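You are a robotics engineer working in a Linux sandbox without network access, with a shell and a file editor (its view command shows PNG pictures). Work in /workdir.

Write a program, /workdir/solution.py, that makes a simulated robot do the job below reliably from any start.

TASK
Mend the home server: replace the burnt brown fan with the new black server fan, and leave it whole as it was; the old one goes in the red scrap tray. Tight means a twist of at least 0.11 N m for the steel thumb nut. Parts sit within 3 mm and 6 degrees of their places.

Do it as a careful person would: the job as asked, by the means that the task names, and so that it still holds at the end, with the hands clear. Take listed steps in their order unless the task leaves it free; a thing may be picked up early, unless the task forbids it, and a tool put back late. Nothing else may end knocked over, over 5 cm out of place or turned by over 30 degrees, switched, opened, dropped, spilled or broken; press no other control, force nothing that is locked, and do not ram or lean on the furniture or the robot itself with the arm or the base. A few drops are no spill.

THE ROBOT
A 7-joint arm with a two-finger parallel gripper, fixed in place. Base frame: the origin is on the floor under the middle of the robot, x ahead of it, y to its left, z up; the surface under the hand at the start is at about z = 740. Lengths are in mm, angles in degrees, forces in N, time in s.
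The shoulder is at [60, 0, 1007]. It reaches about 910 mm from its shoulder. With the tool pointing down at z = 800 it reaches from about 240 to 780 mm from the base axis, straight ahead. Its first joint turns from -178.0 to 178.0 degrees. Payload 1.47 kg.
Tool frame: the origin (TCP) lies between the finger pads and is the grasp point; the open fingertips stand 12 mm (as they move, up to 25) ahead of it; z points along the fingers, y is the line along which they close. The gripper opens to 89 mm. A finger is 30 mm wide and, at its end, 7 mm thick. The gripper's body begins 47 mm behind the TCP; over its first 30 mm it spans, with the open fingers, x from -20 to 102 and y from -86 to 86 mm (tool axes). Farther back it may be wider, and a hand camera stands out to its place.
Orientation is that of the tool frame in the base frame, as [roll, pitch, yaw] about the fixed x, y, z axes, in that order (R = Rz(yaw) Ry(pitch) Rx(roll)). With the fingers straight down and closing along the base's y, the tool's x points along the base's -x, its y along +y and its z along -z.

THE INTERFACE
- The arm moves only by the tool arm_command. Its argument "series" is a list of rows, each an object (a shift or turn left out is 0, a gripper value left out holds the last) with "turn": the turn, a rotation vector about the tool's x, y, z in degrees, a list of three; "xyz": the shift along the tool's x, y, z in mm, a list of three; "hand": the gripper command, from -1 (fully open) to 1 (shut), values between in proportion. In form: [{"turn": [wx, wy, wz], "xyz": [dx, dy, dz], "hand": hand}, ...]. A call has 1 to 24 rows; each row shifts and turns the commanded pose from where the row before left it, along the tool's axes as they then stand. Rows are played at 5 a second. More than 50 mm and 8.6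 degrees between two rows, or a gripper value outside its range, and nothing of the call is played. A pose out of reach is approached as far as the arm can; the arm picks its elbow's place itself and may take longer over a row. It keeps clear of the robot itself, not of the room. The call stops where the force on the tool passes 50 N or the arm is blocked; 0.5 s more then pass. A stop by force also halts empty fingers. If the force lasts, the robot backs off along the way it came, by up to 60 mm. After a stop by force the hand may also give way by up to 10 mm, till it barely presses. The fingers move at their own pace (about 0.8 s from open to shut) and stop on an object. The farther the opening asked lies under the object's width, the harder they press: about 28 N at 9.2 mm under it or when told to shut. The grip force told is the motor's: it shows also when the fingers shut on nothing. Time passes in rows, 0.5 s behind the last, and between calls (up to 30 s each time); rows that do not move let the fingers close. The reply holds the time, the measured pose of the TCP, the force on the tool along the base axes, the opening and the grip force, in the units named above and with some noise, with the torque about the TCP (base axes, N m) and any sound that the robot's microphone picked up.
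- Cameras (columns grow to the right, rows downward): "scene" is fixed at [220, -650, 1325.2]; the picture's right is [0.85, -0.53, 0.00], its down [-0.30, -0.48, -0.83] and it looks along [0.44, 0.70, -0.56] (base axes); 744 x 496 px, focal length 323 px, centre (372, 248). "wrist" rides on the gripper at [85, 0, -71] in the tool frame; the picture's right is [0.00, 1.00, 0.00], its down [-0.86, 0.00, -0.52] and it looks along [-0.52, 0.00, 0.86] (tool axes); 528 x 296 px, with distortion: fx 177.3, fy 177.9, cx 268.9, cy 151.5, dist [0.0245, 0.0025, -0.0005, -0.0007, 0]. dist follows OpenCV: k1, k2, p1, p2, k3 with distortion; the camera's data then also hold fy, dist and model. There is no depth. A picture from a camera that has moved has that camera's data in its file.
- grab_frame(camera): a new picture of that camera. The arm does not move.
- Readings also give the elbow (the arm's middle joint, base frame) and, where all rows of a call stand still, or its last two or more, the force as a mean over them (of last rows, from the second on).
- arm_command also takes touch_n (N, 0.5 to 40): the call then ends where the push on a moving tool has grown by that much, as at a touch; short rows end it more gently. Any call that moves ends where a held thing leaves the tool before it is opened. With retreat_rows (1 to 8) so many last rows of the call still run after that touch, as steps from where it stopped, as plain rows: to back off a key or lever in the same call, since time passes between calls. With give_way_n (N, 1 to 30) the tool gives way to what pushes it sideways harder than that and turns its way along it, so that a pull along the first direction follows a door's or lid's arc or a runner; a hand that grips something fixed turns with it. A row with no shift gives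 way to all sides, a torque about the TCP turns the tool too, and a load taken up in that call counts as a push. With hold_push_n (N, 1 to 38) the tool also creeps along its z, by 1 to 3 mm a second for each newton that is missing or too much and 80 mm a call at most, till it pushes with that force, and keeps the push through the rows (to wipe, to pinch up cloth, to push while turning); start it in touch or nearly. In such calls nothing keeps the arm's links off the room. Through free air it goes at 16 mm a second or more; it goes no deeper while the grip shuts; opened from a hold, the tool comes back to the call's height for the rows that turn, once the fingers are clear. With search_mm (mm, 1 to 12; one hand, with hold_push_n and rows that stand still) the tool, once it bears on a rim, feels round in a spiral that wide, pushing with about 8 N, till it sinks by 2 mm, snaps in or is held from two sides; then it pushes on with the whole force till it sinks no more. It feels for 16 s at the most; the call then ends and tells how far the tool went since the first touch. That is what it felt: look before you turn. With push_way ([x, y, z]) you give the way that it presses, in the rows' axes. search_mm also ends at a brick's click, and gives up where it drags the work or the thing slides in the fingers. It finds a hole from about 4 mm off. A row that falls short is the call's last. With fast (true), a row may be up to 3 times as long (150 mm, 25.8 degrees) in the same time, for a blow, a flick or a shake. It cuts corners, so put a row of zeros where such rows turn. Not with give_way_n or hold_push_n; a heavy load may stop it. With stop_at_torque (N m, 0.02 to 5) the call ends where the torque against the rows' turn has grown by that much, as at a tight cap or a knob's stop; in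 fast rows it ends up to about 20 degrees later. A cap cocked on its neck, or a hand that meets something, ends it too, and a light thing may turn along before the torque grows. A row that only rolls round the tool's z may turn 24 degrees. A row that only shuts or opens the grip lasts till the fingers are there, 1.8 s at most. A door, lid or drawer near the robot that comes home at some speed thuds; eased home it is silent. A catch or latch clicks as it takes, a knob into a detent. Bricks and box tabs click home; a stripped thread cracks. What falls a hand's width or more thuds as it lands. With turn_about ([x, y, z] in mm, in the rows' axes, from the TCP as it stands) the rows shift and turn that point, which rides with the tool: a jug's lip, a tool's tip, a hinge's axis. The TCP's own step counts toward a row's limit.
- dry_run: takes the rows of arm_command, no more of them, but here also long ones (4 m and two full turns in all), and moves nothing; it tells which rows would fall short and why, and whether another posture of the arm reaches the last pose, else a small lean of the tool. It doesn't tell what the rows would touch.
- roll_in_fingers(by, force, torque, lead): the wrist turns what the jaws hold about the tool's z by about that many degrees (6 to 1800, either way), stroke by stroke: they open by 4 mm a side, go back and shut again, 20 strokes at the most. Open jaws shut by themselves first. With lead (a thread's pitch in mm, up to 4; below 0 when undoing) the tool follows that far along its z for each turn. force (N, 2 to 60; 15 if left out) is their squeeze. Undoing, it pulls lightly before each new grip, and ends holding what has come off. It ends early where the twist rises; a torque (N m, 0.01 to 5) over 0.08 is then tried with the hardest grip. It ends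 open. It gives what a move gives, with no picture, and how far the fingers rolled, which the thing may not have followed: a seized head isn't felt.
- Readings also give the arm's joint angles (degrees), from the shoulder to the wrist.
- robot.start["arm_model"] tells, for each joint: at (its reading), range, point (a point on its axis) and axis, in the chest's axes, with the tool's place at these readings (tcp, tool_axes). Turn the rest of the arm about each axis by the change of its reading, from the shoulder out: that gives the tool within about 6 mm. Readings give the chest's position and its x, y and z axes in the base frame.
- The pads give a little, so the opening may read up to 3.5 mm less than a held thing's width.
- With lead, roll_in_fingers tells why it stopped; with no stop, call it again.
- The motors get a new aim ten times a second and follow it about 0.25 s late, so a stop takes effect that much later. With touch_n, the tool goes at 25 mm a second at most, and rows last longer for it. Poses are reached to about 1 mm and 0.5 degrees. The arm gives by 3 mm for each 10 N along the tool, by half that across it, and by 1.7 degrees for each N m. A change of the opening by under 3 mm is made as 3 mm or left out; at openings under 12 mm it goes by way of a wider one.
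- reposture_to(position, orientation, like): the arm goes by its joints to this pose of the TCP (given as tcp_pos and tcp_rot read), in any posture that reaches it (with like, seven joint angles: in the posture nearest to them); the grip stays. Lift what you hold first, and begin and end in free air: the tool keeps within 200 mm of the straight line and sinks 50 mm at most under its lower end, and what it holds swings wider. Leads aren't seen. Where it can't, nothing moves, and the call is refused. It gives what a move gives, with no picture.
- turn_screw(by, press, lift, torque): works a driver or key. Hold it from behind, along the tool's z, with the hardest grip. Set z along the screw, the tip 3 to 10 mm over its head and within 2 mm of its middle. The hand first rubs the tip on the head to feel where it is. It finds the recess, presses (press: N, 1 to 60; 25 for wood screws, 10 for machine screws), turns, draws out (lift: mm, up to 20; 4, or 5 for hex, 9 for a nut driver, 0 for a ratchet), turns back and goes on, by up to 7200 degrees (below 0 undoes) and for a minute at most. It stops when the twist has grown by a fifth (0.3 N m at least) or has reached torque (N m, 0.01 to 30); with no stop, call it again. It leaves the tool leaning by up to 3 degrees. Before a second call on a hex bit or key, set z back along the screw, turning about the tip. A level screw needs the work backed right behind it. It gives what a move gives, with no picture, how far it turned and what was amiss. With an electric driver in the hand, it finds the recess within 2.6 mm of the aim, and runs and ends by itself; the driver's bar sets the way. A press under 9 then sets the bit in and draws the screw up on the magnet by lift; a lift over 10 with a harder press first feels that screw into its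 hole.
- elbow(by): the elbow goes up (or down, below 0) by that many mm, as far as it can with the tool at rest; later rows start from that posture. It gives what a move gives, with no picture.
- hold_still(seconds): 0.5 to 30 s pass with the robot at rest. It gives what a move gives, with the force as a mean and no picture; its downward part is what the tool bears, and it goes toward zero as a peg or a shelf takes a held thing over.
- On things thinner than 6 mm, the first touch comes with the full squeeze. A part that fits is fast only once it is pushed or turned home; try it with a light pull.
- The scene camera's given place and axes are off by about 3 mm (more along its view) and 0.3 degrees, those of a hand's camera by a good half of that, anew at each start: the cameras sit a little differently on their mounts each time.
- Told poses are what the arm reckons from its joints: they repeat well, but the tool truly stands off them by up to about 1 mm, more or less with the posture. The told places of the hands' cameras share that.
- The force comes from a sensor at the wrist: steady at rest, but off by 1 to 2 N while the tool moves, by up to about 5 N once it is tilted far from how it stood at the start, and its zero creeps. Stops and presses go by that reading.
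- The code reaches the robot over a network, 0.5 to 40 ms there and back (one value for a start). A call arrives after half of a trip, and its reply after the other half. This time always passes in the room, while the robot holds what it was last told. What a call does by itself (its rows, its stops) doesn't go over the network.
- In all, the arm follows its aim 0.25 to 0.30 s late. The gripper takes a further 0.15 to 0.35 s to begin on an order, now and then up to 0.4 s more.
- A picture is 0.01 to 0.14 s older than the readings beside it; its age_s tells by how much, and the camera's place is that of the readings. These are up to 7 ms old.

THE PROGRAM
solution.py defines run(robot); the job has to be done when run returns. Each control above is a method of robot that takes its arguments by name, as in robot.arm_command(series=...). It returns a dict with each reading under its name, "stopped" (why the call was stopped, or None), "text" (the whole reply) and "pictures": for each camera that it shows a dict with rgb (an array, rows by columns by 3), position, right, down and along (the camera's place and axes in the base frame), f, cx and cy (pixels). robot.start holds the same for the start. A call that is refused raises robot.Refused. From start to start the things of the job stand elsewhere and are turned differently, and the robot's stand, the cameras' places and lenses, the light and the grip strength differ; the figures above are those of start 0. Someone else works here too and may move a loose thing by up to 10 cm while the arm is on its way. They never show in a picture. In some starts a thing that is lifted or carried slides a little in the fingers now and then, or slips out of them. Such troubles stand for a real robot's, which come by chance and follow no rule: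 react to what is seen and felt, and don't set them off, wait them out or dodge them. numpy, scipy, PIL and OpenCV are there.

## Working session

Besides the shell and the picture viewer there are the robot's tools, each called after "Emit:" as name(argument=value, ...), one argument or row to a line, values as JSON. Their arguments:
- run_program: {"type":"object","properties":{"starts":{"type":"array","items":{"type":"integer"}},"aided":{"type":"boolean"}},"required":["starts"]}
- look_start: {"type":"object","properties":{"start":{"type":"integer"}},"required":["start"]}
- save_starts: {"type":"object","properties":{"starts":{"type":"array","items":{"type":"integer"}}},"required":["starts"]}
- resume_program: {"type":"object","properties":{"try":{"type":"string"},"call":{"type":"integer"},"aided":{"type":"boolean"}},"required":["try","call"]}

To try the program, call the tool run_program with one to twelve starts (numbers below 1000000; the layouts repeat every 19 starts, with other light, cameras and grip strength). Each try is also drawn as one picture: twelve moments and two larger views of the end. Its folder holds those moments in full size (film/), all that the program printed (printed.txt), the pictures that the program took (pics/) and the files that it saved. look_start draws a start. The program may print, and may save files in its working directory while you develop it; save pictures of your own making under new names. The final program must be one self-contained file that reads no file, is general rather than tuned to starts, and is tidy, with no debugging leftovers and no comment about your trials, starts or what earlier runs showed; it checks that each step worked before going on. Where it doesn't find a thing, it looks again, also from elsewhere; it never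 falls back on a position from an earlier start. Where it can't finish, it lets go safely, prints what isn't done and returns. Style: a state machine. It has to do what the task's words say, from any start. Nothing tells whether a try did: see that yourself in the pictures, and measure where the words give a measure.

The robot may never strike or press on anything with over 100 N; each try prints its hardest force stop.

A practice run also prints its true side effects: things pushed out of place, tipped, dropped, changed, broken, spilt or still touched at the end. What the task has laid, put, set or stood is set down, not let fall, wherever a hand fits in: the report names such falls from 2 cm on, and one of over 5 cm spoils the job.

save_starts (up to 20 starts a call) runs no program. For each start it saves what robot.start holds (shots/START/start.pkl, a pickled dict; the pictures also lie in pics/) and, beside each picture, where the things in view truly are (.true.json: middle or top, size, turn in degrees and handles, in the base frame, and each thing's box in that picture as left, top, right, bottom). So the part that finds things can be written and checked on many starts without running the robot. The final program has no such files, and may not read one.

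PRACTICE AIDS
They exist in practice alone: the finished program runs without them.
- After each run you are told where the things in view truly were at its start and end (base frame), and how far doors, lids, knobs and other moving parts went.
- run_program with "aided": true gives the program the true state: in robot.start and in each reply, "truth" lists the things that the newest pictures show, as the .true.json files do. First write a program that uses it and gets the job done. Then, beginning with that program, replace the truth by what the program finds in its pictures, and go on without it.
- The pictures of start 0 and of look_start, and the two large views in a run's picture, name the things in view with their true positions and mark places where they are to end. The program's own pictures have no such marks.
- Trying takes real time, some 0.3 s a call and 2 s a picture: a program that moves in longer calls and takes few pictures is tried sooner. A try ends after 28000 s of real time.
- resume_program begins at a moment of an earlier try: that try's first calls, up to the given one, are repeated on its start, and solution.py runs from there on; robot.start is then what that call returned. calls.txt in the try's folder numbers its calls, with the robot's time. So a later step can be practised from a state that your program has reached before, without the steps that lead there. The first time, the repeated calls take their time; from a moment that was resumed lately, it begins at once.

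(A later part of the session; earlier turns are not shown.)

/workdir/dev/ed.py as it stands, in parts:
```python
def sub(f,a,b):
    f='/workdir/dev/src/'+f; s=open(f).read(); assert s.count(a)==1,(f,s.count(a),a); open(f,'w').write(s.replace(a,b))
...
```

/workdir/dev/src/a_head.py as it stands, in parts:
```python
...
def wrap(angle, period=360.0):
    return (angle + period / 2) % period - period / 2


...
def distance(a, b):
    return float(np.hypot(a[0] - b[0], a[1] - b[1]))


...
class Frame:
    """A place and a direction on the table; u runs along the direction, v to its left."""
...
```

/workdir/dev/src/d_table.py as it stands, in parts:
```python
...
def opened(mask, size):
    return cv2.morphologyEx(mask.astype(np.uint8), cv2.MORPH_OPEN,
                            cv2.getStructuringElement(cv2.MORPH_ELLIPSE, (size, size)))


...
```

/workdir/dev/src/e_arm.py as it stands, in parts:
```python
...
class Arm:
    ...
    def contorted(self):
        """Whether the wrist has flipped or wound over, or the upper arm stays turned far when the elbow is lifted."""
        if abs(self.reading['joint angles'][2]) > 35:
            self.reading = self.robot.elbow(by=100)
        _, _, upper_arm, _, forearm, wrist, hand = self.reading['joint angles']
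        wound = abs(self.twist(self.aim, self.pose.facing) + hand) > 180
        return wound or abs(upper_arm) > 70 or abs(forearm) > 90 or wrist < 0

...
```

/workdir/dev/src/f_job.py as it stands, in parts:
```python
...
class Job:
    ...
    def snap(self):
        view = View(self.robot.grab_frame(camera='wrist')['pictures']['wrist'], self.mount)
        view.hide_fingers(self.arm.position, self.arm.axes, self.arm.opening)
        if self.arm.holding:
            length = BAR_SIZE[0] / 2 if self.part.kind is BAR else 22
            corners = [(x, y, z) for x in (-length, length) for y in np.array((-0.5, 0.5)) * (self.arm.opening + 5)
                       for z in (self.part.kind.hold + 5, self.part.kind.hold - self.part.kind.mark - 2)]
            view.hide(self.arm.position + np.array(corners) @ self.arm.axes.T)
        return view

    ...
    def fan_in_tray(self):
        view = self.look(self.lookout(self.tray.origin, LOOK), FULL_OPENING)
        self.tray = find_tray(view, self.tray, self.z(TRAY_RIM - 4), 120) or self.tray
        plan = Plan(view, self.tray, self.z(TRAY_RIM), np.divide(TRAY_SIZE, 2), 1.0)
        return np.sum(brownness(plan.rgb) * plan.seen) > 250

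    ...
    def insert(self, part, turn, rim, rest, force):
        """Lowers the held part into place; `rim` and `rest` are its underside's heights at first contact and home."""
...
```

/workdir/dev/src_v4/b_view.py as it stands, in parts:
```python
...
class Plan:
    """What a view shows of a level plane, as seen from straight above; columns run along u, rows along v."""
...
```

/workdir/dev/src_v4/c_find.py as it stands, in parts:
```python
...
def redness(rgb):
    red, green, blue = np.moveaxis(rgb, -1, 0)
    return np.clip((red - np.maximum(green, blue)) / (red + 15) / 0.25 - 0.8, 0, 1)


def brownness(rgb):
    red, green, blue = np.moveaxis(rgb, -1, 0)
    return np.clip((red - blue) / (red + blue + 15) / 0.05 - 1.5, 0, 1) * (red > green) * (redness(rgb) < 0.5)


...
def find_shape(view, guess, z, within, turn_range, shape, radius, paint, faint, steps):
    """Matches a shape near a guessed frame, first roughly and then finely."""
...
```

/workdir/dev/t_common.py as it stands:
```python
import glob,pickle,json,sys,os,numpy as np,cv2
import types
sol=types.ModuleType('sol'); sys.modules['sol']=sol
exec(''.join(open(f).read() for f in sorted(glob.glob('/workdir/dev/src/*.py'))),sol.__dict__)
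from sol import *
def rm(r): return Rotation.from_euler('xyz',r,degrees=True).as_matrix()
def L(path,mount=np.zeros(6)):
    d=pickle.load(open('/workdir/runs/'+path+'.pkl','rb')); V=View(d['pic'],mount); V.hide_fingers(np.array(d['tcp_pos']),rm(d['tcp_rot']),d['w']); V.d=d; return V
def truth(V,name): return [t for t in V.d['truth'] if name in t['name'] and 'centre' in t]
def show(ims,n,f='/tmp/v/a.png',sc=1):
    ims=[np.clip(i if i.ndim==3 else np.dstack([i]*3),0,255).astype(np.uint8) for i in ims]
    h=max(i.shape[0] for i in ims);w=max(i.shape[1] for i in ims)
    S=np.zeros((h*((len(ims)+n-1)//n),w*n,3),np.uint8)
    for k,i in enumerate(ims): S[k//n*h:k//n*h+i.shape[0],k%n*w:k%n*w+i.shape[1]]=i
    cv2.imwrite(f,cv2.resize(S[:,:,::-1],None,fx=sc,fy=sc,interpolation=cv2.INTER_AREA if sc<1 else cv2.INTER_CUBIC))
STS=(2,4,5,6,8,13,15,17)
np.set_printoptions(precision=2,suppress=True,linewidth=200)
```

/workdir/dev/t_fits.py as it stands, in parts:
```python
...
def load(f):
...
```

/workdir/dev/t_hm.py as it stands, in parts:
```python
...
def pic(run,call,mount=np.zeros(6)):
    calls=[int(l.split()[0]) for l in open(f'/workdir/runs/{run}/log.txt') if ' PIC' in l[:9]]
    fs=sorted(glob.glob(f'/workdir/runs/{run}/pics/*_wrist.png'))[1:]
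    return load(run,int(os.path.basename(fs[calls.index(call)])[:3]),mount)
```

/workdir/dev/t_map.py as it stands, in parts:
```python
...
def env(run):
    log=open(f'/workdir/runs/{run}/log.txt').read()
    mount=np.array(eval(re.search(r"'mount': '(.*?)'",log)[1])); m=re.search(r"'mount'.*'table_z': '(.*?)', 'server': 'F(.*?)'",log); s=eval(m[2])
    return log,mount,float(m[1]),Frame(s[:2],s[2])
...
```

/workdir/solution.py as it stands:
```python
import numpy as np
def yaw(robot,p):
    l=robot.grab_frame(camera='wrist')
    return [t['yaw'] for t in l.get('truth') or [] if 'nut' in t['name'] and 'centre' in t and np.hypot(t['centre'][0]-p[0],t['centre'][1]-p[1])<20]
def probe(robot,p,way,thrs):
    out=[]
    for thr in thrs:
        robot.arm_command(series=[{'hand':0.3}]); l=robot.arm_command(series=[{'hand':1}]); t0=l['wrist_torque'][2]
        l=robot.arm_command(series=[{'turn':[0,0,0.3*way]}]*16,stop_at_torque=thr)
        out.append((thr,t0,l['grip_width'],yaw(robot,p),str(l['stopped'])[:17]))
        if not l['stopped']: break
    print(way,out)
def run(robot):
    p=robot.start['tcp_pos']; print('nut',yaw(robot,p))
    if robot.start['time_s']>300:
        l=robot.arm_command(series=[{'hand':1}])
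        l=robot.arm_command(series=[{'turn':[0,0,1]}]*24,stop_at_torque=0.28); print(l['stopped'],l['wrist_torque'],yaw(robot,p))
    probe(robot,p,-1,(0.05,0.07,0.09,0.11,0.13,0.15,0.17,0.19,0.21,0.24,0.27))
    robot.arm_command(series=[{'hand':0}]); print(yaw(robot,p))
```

```bash
cd /workdir/dev; cat > t_tray.py <<'E'
from t_map import *
data=[]
for run in sorted(glob.glob('/workdir/runs/01[5689]*')):
    run=os.path.basename(run)
    try: log,m,z,srv=env(run)
    except Exception: continue
    pics=[int(x) for x in re.findall(r'^(\d+) PIC',log,re.M)]
    if '== inspect' not in log or not glob.glob(f'/workdir/runs/{run}/pics/*.png'): continue
    t=eval(re.findall(r'find_tray = F(\(.*?\))',log)[-1]); tray=Frame(t[:2],t[2])
    t=eval(re.findall(r'find_tray = F(\(.*?\))',log)[0]); tray0=Frame(t[:2],t[2])
    c=int(re.search(r'== search_map .* call (\d+)',log)[1])
    vs=[pic(run,p,m) for p in [p for p in pics if p<=c][-5:]]
    data.append((run,z,pic(run,pics[-1],m),tray,min(vs,key=lambda v:distance(v.position,tray0.origin)),tray0))
if __name__=='__main__':
    ims=[]
    for run,z,v,tray,v0,tray0 in data[-21:]:
        a=Plan(v,tray,z+TRAY_RIM,(70,60),1.0); b=Plan(v0,tray0,z+TRAY_RIM,(70,60),1.0)
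        ims+=[a.rgb,b.rgb,brownness(a.rgb)*255]
        print(run,np.median(a.rgb[55:65,65:75],(0,1)),np.median(b.rgb[55:65,65:75],(0,1)))
    show(ims,9)
E
python t_tray.py
```

```text
018_start100 [130.5 114.   88. ] [216. 113. 118.]
018_start101 [127.  64.  55.] [163.  77.  74.]
018_start74 [109.  89.  62.] [175.   80.   74.5]
018_start75 [120. 100.  73.] [190.  91.  89.]
018_start80 [95. 84. 62.] [154.  75.  76.]
018_start87 [124. 111.  85.] [206.5 110.  112. ]
018_start90 [122.  97.  65.] [189.  87.  77.]
018_start94 [126.5 104.5  76. ] [200.  92.  89.]
018_start97 [131. 105.  73.] [209.  99.  91.]
019_start104 [111.  92.  66.] [179.  90.  86.]
019_start105 [111.  93.  66.] [173.  86.  83.]
019_start106 [103.   82.5  57.5] [185.   88.5  82. ]
019_start107 [126. 107.  79.] [181.  91.  94.]
019_start108 [134. 111.  78.] [204.  98.  91.]
019_start109 [44.  34.  24.5] [186. 100. 103.]
019_start110 [132. 111.  81.] [213. 104. 102.]
019_start111 [110.  99.  78.] [187. 107. 113.]
019_start112 [117.   97.   70.5] [206. 106. 101.]
019_start113 [123. 100.  72.] [195.  87.  84.]
019_start114 [109.5  94.5  70.5] [185.   99.   99.5]
019_start115 [106.   89.5  65. ] [193. 104. 104.]
```

View /tmp/v/a.png

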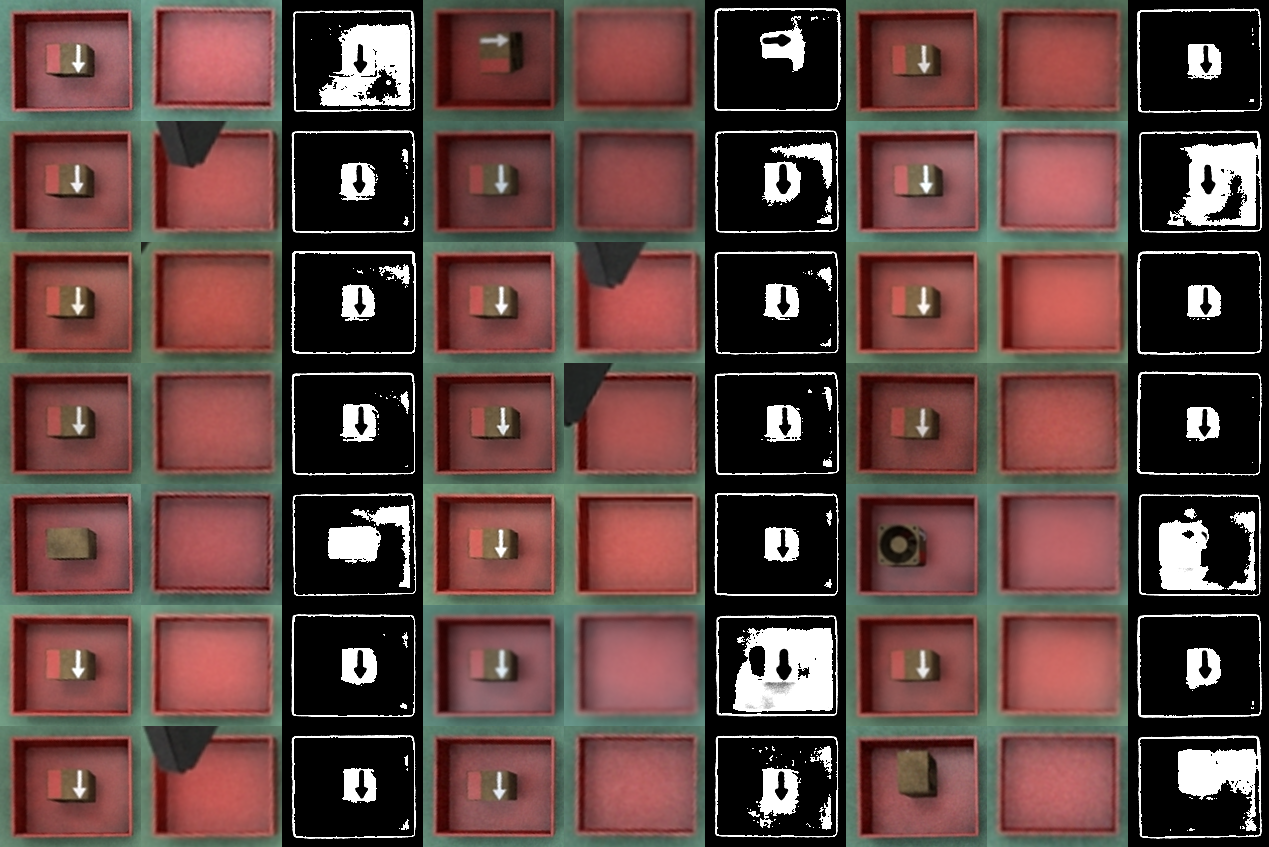

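```bash
cd /workdir/dev; cat > /tmp/e6.py <<'E'
import sys; sys.path.insert(0,'/workdir/dev')
from ed import *
F='f_job.py'
sub('c_find.py',"np.clip((red - np.maximum(green, blue)) / (red + 15) / 0.25 - 0.8, 0, 1)","np.clip((red - green - np.abs(green - blue)) / (red + 15) / 0.16 - 0.8, 0, 1)")
sub('c_find.py',"""    return np.clip((red - blue) / (red + blue + 15) / 0.05 - 1.5, 0, 1) * (red > green) * (redness(rgb) < 0.5)
""","""    warmth = np.clip((red - blue) / (red + blue + 15) / 0.05 - 1.5, 0, 1)
    return warmth * (red > green) * (green > 0.3 * red + 0.7 * blue)
""")
sub(F,"np.divide(TRAY_SIZE, 2), 1.0)\n        return np.sum(brownness(plan.rgb) * plan.seen) > 250","np.divide(TRAY_SIZE, 2) - 8, 1.0)\n        return np.sum(opened(brownness(plan.rgb) * plan.seen > 0.5, 5)) > 250")
E
python /tmp/e6.py; cat > /tmp/t.py <<'E'
import sys; sys.path.insert(0,'/workdir/dev')
from t_tray import *
ims=[]; A=[];B=[];E=[]
for run,z,v,tray,v0,tray0 in data:
    def br(v,tray):
        plan=Plan(v,tray,z+TRAY_RIM,np.divide(TRAY_SIZE,2)-8,1.0); return int(np.sum(opened(brownness(plan.rgb)*plan.seen>0.5,5)))
    f,s=find_shape(v,tray,z+24,120,90,tray_shape,115,redness,0.1,(5.,2.5)); f0,s0=find_shape(v0,tray0,z+20,60,90,tray_shape,115,redness,0.1,(5.,2.5))
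    A.append(br(v,f));B.append(br(v0,f0));E.append((distance(f.origin,tray.origin),wrap(f.yaw-tray.yaw,180),s,distance(f0.origin,tray0.origin),wrap(f0.yaw-tray0.yaw,180),s0))
    a=Plan(v,tray,z+TRAY_RIM,(70,60),1.0); ims+=[a.rgb,np.dstack([redness(a.rgb),brownness(a.rgb),0*a.grey])*255]
print(sorted(A));print(sorted(B));print(np.min(E,0),np.max(E,0))
show(ims[-48:],8,sc=0.8)
E
python /tmp/t.py
```

```text
[546, 697, 703, 706, 709, 712, 723, 728, 736, 742, 743, 748, 752, 763, 764, 772, 774, 783, 792, 796, 800, 811, 813, 813, 815, 820, 827, 833, 840, 848, 866, 867, 1418, 1549, 1560, 1607, 1613]
[0, 0, 0, 0, 0, 0, 0, 0, 0, 0, 0, 0, 0, 0, 0, 0, 0, 0, 0, 0, 0, 0, 0, 0, 0, 0, 0, 0, 0, 0, 0, 0, 0, 0, 0, 0, 0]
[ 0.02 -1.25  0.81  0.08 -1.25  0.86] [0.66 1.25 0.89 2.51 1.25 0.97]
```

View /tmp/v/a.png

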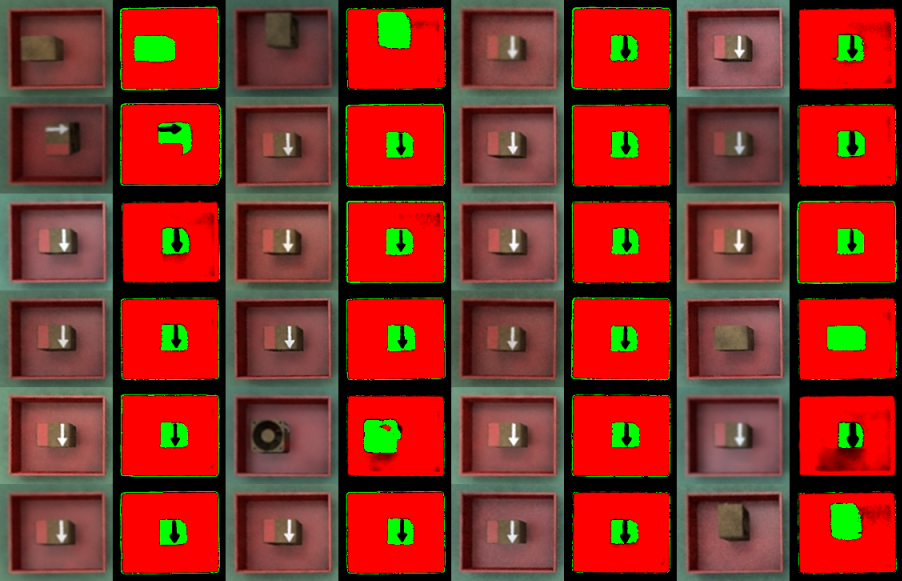

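```bash
cd /workdir; ls shots | sort -n | tr '\n' ' '; df -h . | tail -1; du -sh runs shots
```

```text
0 1 2 3 4 5 6 7 8 9 10 11 12 13 14 15 16 17 18 84 85 86 87 88 89 90 91 92 93 94 95 96 97 98 99 100 101 102 103 /dev/vda        252G  6.4G   75G   8% /
4.9G	runs
88M	shots
```

Emit:
save_starts(
  starts=[120,121,122,123,124,125,126,127,128,129,130,131,132,133,134,135,136,137,138,139],
)

```text
shots/120: start.pkl, pics/000_scene.true.json, pics/000_wrist.true.json
shots/121: start.pkl, pics/000_scene.true.json, pics/000_wrist.true.json
shots/122: start.pkl, pics/000_scene.true.json, pics/000_wrist.true.json
shots/123: start.pkl, pics/000_scene.true.json, pics/000_wrist.true.json
shots/124: start.pkl, pics/000_scene.true.json, pics/000_wrist.true.json
shots/125: start.pkl, pics/000_scene.true.json, pics/000_wrist.true.json
shots/126: start.pkl, pics/000_scene.true.json, pics/000_wrist.true.json
shots/127: start.pkl, pics/000_scene.true.json, pics/000_wrist.true.json
shots/128: start.pkl, pics/000_scene.true.json, pics/000_wrist.true.json
shots/129: start.pkl, pics/000_scene.true.json, pics/000_wrist.true.json
shots/130: start.pkl, pics/000_scene.true.json, pics/000_wrist.true.json
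shots/131: start.pkl, pics/000_scene.true.json, pics/000_wrist.true.json
shots/132: start.pkl, pics/000_scene.true.json, pics/000_wrist.true.json
shots/133: start.pkl, pics/000_scene.true.json, pics/000_wrist.true.json
shots/134: start.pkl, pics/000_scene.true.json, pics/000_wrist.true.json
shots/135: start.pkl, pics/000_scene.true.json, pics/000_wrist.true.json
shots/136: start.pkl, pics/000_scene.true.json, pics/000_wrist.true.json
shots/137: start.pkl, pics/000_scene.true.json, pics/000_wrist.true.json
shots/138: start.pkl, pics/000_scene.true.json, pics/000_wrist.true.json
shots/139: start.pkl, pics/000_scene.true.json, pics/000_wrist.true.json
```

Emit:
save_starts(
  starts=[140,141,142,143,144,145,146,147,148,149,150,151,152,153,154,155,156,157,158,159],
)

```text
shots/140: start.pkl, pics/000_scene.true.json, pics/000_wrist.true.json
shots/141: start.pkl, pics/000_scene.true.json, pics/000_wrist.true.json
shots/142: start.pkl, pics/000_scene.true.json, pics/000_wrist.true.json
shots/143: start.pkl, pics/000_scene.true.json, pics/000_wrist.true.json
shots/144: start.pkl, pics/000_scene.true.json, pics/000_wrist.true.json
shots/145: start.pkl, pics/000_scene.true.json, pics/000_wrist.true.json
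shots/146: start.pkl, pics/000_scene.true.json, pics/000_wrist.true.json
shots/147: start.pkl, pics/000_scene.true.json, pics/000_wrist.true.json
shots/148: start.pkl, pics/000_scene.true.json, pics/000_wrist.true.json
shots/149: start.pkl, pics/000_scene.true.json, pics/000_wrist.true.json
shots/150: start.pkl, pics/000_scene.true.json, pics/000_wrist.true.json
shots/151: start.pkl, pics/000_scene.true.json, pics/000_wrist.true.json
shots/152: start.pkl, pics/000_scene.true.json, pics/000_wrist.true.json
shots/153: start.pkl, pics/000_scene.true.json, pics/000_wrist.true.json
shots/154: start.pkl, pics/000_scene.true.json, pics/000_wrist.true.json
shots/155: start.pkl, pics/000_scene.true.json, pics/000_wrist.true.json
shots/156: start.pkl, pics/000_scene.true.json, pics/000_wrist.true.json
shots/157: start.pkl, pics/000_scene.true.json, pics/000_wrist.true.json
shots/158: start.pkl, pics/000_scene.true.json, pics/000_wrist.true.json
shots/159: start.pkl, pics/000_scene.true.json, pics/000_wrist.true.json
```

Emit:
save_starts(
  starts=[160,161,162,163,164,165,166,167,168,169,170,171,172,173,174,175,176,177,178,179],
)

```text
shots/160: start.pkl, pics/000_scene.true.json, pics/000_wrist.true.json
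shots/161: start.pkl, pics/000_scene.true.json, pics/000_wrist.true.json
shots/162: start.pkl, pics/000_scene.true.json, pics/000_wrist.true.json
shots/163: start.pkl, pics/000_scene.true.json, pics/000_wrist.true.json
shots/164: start.pkl, pics/000_scene.true.json, pics/000_wrist.true.json
shots/165: start.pkl, pics/000_scene.true.json, pics/000_wrist.true.json
shots/166: start.pkl, pics/000_scene.true.json, pics/000_wrist.true.json
shots/167: start.pkl, pics/000_scene.true.json, pics/000_wrist.true.json
shots/168: start.pkl, pics/000_scene.true.json, pics/000_wrist.true.json
shots/169: start.pkl, pics/000_scene.true.json, pics/000_wrist.true.json
shots/170: start.pkl, pics/000_scene.true.json, pics/000_wrist.true.json
shots/171: start.pkl, pics/000_scene.true.json, pics/000_wrist.true.json
shots/172: start.pkl, pics/000_scene.true.json, pics/000_wrist.true.json
shots/173: start.pkl, pics/000_scene.true.json, pics/000_wrist.true.json
shots/174: start.pkl, pics/000_scene.true.json, pics/000_wrist.true.json
shots/175: start.pkl, pics/000_scene.true.json, pics/000_wrist.true.json
shots/176: start.pkl, pics/000_scene.true.json, pics/000_wrist.true.json
shots/177: start.pkl, pics/000_scene.true.json, pics/000_wrist.true.json
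shots/178: start.pkl, pics/000_scene.true.json, pics/000_wrist.true.json
shots/179: start.pkl, pics/000_scene.true.json, pics/000_wrist.true.json
```

Emit:
save_starts(
  starts=[180,181,182,183,184,185,186,187,188,189,190,191,192,193,194,195,196,197,198,199],
)

```text
shots/180: start.pkl, pics/000_scene.true.json, pics/000_wrist.true.json
shots/181: start.pkl, pics/000_scene.true.json, pics/000_wrist.true.json
shots/182: start.pkl, pics/000_scene.true.json, pics/000_wrist.true.json
shots/183: start.pkl, pics/000_scene.true.json, pics/000_wrist.true.json
shots/184: start.pkl, pics/000_scene.true.json, pics/000_wrist.true.json
shots/185: start.pkl, pics/000_scene.true.json, pics/000_wrist.true.json
shots/186: start.pkl, pics/000_scene.true.json, pics/000_wrist.true.json
shots/187: start.pkl, pics/000_scene.true.json, pics/000_wrist.true.json
shots/188: start.pkl, pics/000_scene.true.json, pics/000_wrist.true.json
shots/189: start.pkl, pics/000_scene.true.json, pics/000_wrist.true.json
shots/190: start.pkl, pics/000_scene.true.json, pics/000_wrist.true.json
shots/191: start.pkl, pics/000_scene.true.json, pics/000_wrist.true.json
shots/192: start.pkl, pics/000_scene.true.json, pics/000_wrist.true.json
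shots/193: start.pkl, pics/000_scene.true.json, pics/000_wrist.true.json
shots/194: start.pkl, pics/000_scene.true.json, pics/000_wrist.true.json
shots/195: start.pkl, pics/000_scene.true.json, pics/000_wrist.true.json
shots/196: start.pkl, pics/000_scene.true.json, pics/000_wrist.true.json
shots/197: start.pkl, pics/000_scene.true.json, pics/000_wrist.true.json
shots/198: start.pkl, pics/000_scene.true.json, pics/000_wrist.true.json
shots/199: start.pkl, pics/000_scene.true.json, pics/000_wrist.true.json
```

```bash
cd /workdir/dev; cat > t_light.py <<'E'
from t_common import *
rows=[];ims=[]
for s in range(120,200):
    d=pickle.load(open(f'/workdir/shots/{s}/start.pkl','rb')); a=np.asarray(d['pictures']['wrist']['rgb']).astype(np.float32)
    g=a.mean(2); r,gr,b=np.moveaxis(cv2.GaussianBlur(a,(0,0),2),-1,0)
    green=(gr>1.15*r)&(gr>1.05*b)&(g>40); col=np.median(a[green],0) if green.sum()>1500 else np.full(3,np.nan)
    hp=g-cv2.GaussianBlur(g,(0,0),1.0); noise=np.median(np.abs(hp))
    g1,g2=(np.hypot(*np.gradient(cv2.GaussianBlur(g,(0,0),k))) for k in (0.3,2)); e=g2>np.percentile(g2,99); sharp=np.percentile(g1[e]/g2[e],85)
    rows.append((s,s%19,g.mean(),col.mean(),col[0]/col[1],col[2]/col[1],noise,sharp,np.median(g[-30:,90:130]),*d['tcp_pos'],*d['joint angles']))
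    i=cv2.resize(a,(158,89),interpolation=cv2.INTER_AREA); cv2.putText(i,str(s),(2,12),0,0.45,(255,255,0)); ims.append(i)
R=np.array(rows)
for k,n in enumerate('mean table r/g b/g noise sharp finger x y z j1 j2 j3 j4 j5 j6 j7'.split()):
    ok=R[~np.isnan(R[:,k+2])]; o=ok[np.argsort(ok[:,k+2])]
    print(n,[(int(r[0]),round(r[k+2],2)) for r in o[:3]],'med %.2f'%np.median(o[:,k+2]),[(int(r[0]),round(r[k+2],2)) for r in o[-3:]])
show(ims,8)
E
python t_light.py | sed 's/np.float64//g'
```

```text
mean [(196, (82.16)), (198, (86.4)), (187, (87.89))] med 105.77 [(179, (129.04)), (134, (132.35)), (178, (132.37))]
table [(198, (91.33)), (152, (99.0)), (196, (99.0))] med 118.33 [(177, (139.67)), (137, (142.33)), (178, (144.67))]
r/g [(134, (0.66)), (145, (0.67)), (183, (0.68))] med 0.72 [(175, (0.76)), (180, (0.76)), (186, (0.78))]
b/g [(175, (0.77)), (161, (0.77)), (189, (0.78))] med 0.83 [(134, (0.89)), (133, (0.89)), (147, (0.89))]
noise [(175, (0.45)), (180, (0.47)), (132, (0.5))] med 0.82 [(131, (1.56)), (125, (1.57)), (178, (1.66))]
sharp [(171, (1.95)), (185, (1.99)), (181, (2.0))] med 2.62 [(135, (3.55)), (187, (3.56)), (130, (3.63))]
finger [(167, (21.33)), (184, (21.67)), (180, (22.0))] med 30.33 [(185, (39.33)), (178, (40.33)), (177, (42.67))]
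x [(139, (-106.9)), (136, (37.2)), (150, (52.5))] med 374.50 [(123, (467.8)), (187, (514.2)), (191, (518.2))]
y [(192, (-141.6)), (198, (-99.8)), (140, (-51.3))] med 257.75 [(180, (472.9)), (150, (503.5)), (139, (506.7))]
z [(186, (983.6)), (190, (984.4)), (195, (984.6))] med 1039.00 [(120, (1090.5)), (197, (1091.1)), (162, (1091.3))]
j1 [(192, (-103.5)), (198, (-98.4)), (140, (-93.6))] med 65.15 [(191, (95.2)), (157, (95.3)), (139, (108.0))]
j2 [(126, (-49.4)), (148, (-49.0)), (140, (-45.8))] med -19.65 [(186, (62.2)), (199, (62.4)), (129, (62.6))]
j3 [(185, (-118.6)), (199, (-118.5)), (127, (-117.9))] med -0.55 [(140, (59.8)), (192, (60.7)), (198, (61.0))]
j4 [(150, (95.2)), (179, (95.5)), (183, (98.4))] med 119.80 [(170, (137.7)), (137, (141.5)), (166, (142.4))]
j5 [(141, (-38.2)), (153, (-37.9)), (145, (-37.4))] med -0.10 [(129, (52.4)), (132, (52.8)), (186, (53.3))]
j6 [(195, (66.2)), (163, (67.0)), (189, (67.6))] med 80.10 [(148, (96.9)), (185, (98.2)), (199, (98.2))]
j7 [(184, (-163.7)), (161, (-157.6)), (160, (-157.3))] med -128.80 [(190, (137.2)), (199, (137.5)), (140, (138.4))]
```

View /tmp/v/a.png

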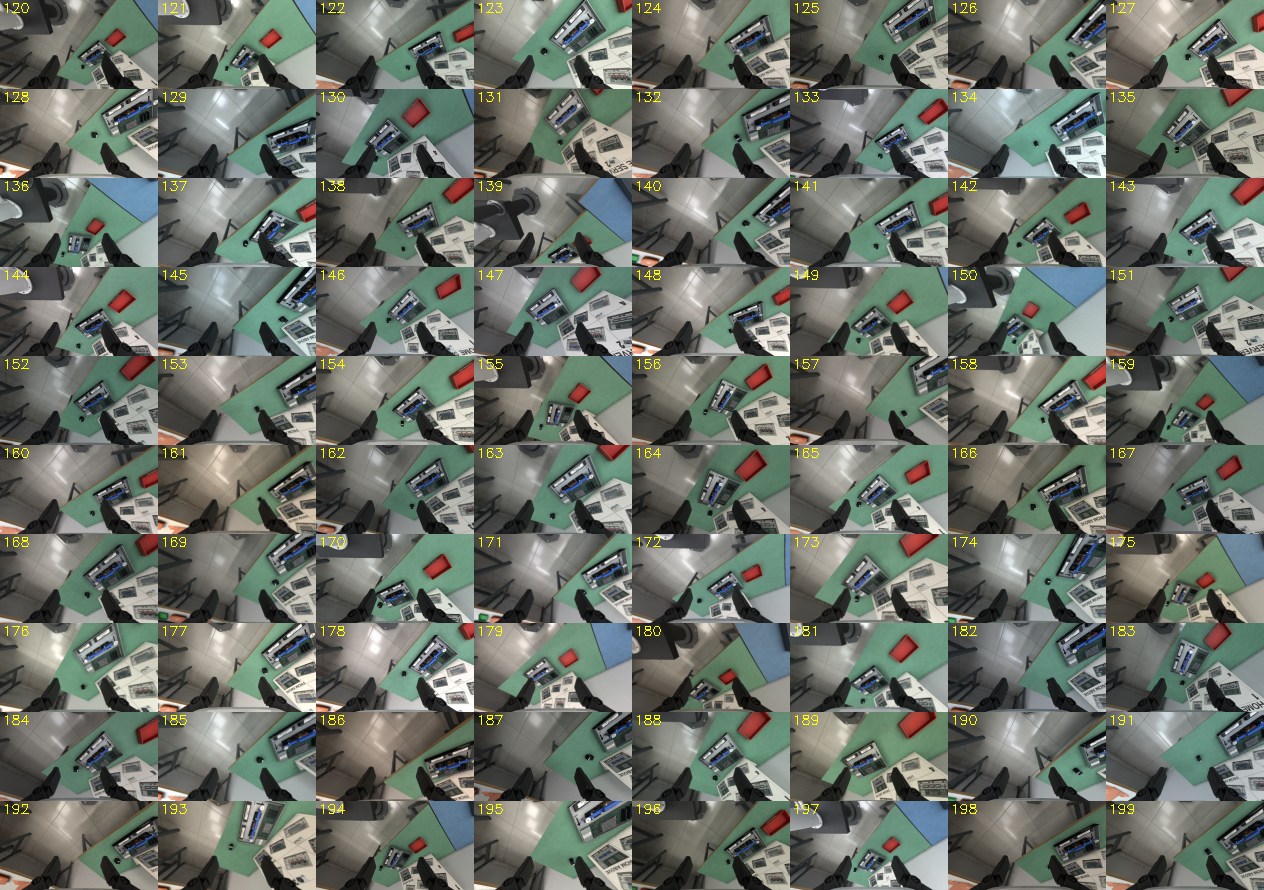

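```bash
cd /workdir && cat dev/build.sh && cat dev/shim.py && wc -l dev/src/*
```

```text
#!/bin/sh
cd /workdir/dev
if [ "$1" = final ]; then cat src/*.py > ../solution.py; else cat src/*.py shim.py > ../solution.py; fi
python -m py_compile ../solution.py && wc -l ../solution.py


# ======== development logging (not part of the final program) ========
import pickle as _pk, traceback as _tb, time as _time
_SKIP = ('time_s', 'tcp_pos', 'tcp_rot', 'force', 'wrist_torque', 'grip_width', 'finger_force', 'joint angles', 'elbow',
         'chest position', 'chest axes', 'mean force', 'truth', "joints allow a turn about the tool's z of")
_DROP = {'*': 0.3, 'bar': 0.4, 'burnt fan': 0.25, 'new fan': 0.45}; _SEED = 1
class _Log:
    def __init__(s, r):
        s._r = r; s.start = r.start; s.Refused = r.Refused; s.n = 0; s.f = open('log.txt', 'w'); s.truth = {}; s.t = 0; s.recent = []; s.now = []
    def last_truth(s, part):
        key = {'burnt fan': 'burnt', 'new fan': 'black', 'bar': 'blue fan bar'}.get(part.name, 'thumb nut')
        return [(t['centre'], t['yaw'], t['tilt']) for t in s.now if key in t['name'] and 'centre' in t]
    def w(s, *a):
        print(*a, file=s.f, flush=True)
    def __getattr__(s, name):
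        def call(**kw):
            s.n += 1
            l = getattr(s._r, name)(**kw)
            if name == 'grab_frame':
                out = []; s.recent = s.recent[-3:] + [l.get('truth') or []]; s.now = list({(t['name'], tuple(t.get('centre', ()))): t for x in s.recent for t in x}.values())
                for t in l.get('truth') or []:
                    if 'centre' in t and 'leaf' not in t['name']:
                        v = (tuple(t['centre']), t['yaw'], t['tilt'])
                        if v not in s.truth.setdefault(t['name'], [])[-(3 if 'black' in t['name'] else 2 if 'nut' in t['name'] else 1):]:
                            s.truth[t['name']].append(v); out.append('%s %s y%s t%s' % (t['name'], [int(x) for x in v[0]], v[1], v[2]))
                s.w(s.n, 'PIC', ' ; '.join(out))
            else:
                s.t = l['time_s']
                extra = [x for x in l['text'].split('\n') if x.split(':')[0] not in _SKIP]
                s.w(s.n, name[:4], len(kw.get('series', ())), {k: v for k, v in kw.items() if k not in ('series', 'position', 'like', 'orientation')} or '',
                    't', l['time_s'], l['tcp_pos'], l['tcp_rot'], 'F', l['force'], 'T', l['wrist_torque'][2], 'w', l['grip_width'], l['finger_force'],
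                    'J', [round(x) for x in l['joint angles'][2:3] + l['joint angles'][4:]], 'e', (np.array(l['tcp_pos']) - s.job.arm.aim).round(1).tolist(), ' / '.join(extra)[:260])
            return l
        return call
def _fmt(x):
    if isinstance(x, Frame): return 'F(%.1f,%.1f,%.2f)' % (*x.origin, x.yaw)
    if isinstance(x, Pose): return 'P(%.1f,%.1f,%.1f,f%.1f,l%.0f,t%.0f)' % (*x.point, x.z, x.facing, x.lean, x.tilt)
    if isinstance(x, Body): return 'B(%.1f,%.1f,%.1f tilt%.0f x%s z%s)' % (*x.centre, np.degrees(np.arccos(np.clip(x.axes[2, 2], -1, 1))), x.axes[:, 0].round(2).tolist(), x.axes[:, 2].round(2).tolist())
    if isinstance(x, np.ndarray): return str(x.round(2).tolist())
    if isinstance(x, (tuple, list)): return '(' + ','.join(map(_fmt, x)) + ')'
    if isinstance(x, float): return '%.2f' % x
    if isinstance(x, Part): return x.name
    return getattr(x, '__name__', None) or (str(x) if isinstance(x, (int, str, bool, type(None))) else type(x).__name__)
def run(robot):
    r = _Log(robot); g = globals()
    def traced(f, name):
        def t(*a, **k):
            try:
                v = f(*a, **k)
            except Exception as e:
                r.w('  !', name, type(e).__name__, e); raise
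            r.w('  >', name, '=', _fmt(v)); return v
        t.__name__ = name
        return t
    def state(f, name):
        def t(self):
            r.w('== %s %s call %d t %s' % (name, self.part and self.part.name, r.n, r.t))
            if name not in ('choose',):
                d = {k: v for k, v in self.__dict__.items() if k in ('mount', 'table_z', 'server', 'tray', 'air')}
                r.w('   ', {k: _fmt(v) for k, v in d.items() if k != 'mount' or name == 'undo_nut'})
            return f(self)
        t.__name__ = name
        return t
    for n in ('find_nut', 'find_fan', 'find_bar', 'find_tray', 'find_clamped_bars', 'calibrate'): g[n] = traced(g[n], n)
    Likeness.best = traced(Likeness.best, 'like')
    for n in ('offset_in_hand', 'clear_parking', 'grasp_for', 'tray_pose', 'touch_top', 'comes_free', 'spot', 'unwind'):
        if hasattr(Job, n): setattr(Job, n, traced(getattr(Job, n), n))
    for n in ('find_server', 'calibrate', 'recover', 'park', 'fetch', 'undo_nut', 'lift_bar', 'pull_fan', 'scrap_fan', 'fit_fan', 'fit_bar', 'fit_nut', 'tighten_nut', 'inspect', 'give_up', 'memorise', 'search_nearby', 'search_server', 'search_table', 'search_map', 'shift'):
        setattr(Job, n, state(getattr(Job, n), n))
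    _fb, _lr, _sd = find_body, Job.lower_round, Job.set_down
    def fb(sights, skin, xy, levels):
        b = _fb(sights, skin, xy, levels)
        q = b and [float(e / a) for e, a in [agreement(sights, skin, b.centre[None], b.axes[None])]]
        r.w('  > find_body =', _fmt(b), q, 'true', r.last_truth(r.job.part))
        ims = []
        for s in sights:
            a = np.clip(s.plan.rgb, 0, 255).astype(np.uint8).copy(); e = np.dstack([(s.evidence * 127 + 128).astype(np.uint8)] * 3).copy()
            if b:
                c = s.plan.cells(b.points(skin)); h = cv2.convexHull(np.round(c).astype(np.int32))
                cv2.polylines(e, [h], True, (255, 0, 0)); m = np.clip(np.round(c.mean(0)).astype(int), 0, None); k = 70 if skin is not BAR.skin else 130
                a, e = (np.pad(i, ((k, 2 * k + 200), (k, 2 * k + 200), (0, 0)))[m[1]:m[1] + 2 * k, m[0]:m[0] + 2 * k] for i in (a, e))
            ims.append(np.vstack([a, e]))
        cv2.imwrite('fit_%03d.png' % r.n, np.hstack(ims)[:, :, ::-1])
        with open('fit_%03d.pkl' % r.n, 'wb') as f:
            _pk.dump(dict(part=r.job.part.name, xy=xy, levels=levels, truth=r.last_truth(r.job.part), views=[(v.picture, v.clear) for v in r.views[-4:]], mount=r.job.mount,
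                          sights=[dict(origin=s.plan.frame.origin, yaw=s.plan.frame.yaw, z=s.plan.z, middle=s.plan.middle, evidence=s.evidence.astype(np.float16), veil=s.veil.astype(np.int16)) for s in sights]), f)
        return b
    g['find_body'] = fb
    g['nut_at_rest'] = traced(nut_at_rest, 'find_body nut_at_rest')
    _sn = Job.snap; r.views = []
    def sn(self):
        v = _sn(self); r.views = r.views[-3:] + [v]; return v
    Job.snap = sn
    Job.lower_round = lambda self, pose, opening, **k: (r.w('  > lower_round', _fmt(pose), round(opening, 1)), _lr(self, pose, opening, **k))[1]
    Job.set_down = lambda self, pose, **k: (r.w('  > set_down', _fmt(pose)), _sd(self, pose, **k))[1]
    rng = np.random.default_rng(int(np.asarray(robot.start['pictures']['wrist']['rgb']).sum()) + _SEED)
    plan = {'k': None, 'done': set()}
    _nh, _pl = Job.now_holds, Arm.play
    def nh(self, hold, tries_left=0, **k):
        key = (self.part.name, tries_left > 0); plan['k'] = None
        if key not in plan['done'] and hold == self.part.kind.hold:
            plan['done'].add(key)
            if rng.random() < _DROP.get(self.part.name, _DROP['*']):
                plan['k'] = int(rng.integers(1, 26 if tries_left else 14)) if rng.random() < 0.5 else int(rng.integers(3, 6))
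        return _nh(self, hold, tries_left, **k)
    def pl(self, way, opening=None, **limits):
        if self.holding and plan['k'] is not None and not limits and opening is None:
            if plan['k'] > len(way):
                plan['k'] -= len(way)
            else:
                k, plan['k'] = plan['k'], None
                _pl(self, way[:k]); self.holding = False
                p, ax = self.aim, self.aim_axes; rows = [(p, ax)]; angle = 0
                if p[2] > r.job.z(70) and rng.random() < 0.8:
                    angle = rng.uniform(20, 52 if p[2] > r.job.z(110) else 32); d = self.bearing(p) + rng.uniform(60, 100) * rng.choice((-1, 1)); axis = -at(towards(d + 90), 0)
                    if r.job.part.kind is BAR:
                        axis = ax[:, 0] * np.sign(axis @ ax[:, 0])
                    rows = [(p, Rotation.from_rotvec(axis * angle * i / 7, degrees=True).as_matrix() @ ax) for i in range(1, 8)]
                    _pl(self, rows)
                r.w('INJECT', r.job.part.name, p.round(), 'tilt', round(angle))
                _pl(self, rows[-1:], 70); _pl(self, rows[::-1] + [(p, ax)], 0)
                raise Dropped
        return _pl(self, way, opening, **limits)
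    Job.now_holds, Arm.play = nh, pl
    _print = print
    def p(*a, **k):
        if 'file' in k: return _print(*a, **k)
        _print('[%d]' % r.n, *a); r.w('PRINT', *a)
    g['print'] = p
    r.job = Job(r)
    if '_experiment' in g: _experiment(r, rng)
    try:
        r.job.run()
    except Exception:
        _print(_tb.format_exc()[-900:]); r.w(_tb.format_exc())
    _print('calls', r.n, 't', r.t)
  108 dev/src/a_head.py
  130 dev/src/b_view.py
  167 dev/src/c_find.py
  141 dev/src/d_table.py
  201 dev/src/d_tumble.py
  248 dev/src/e_arm.py
 1026 dev/src/f_job.py
 2021 total
```

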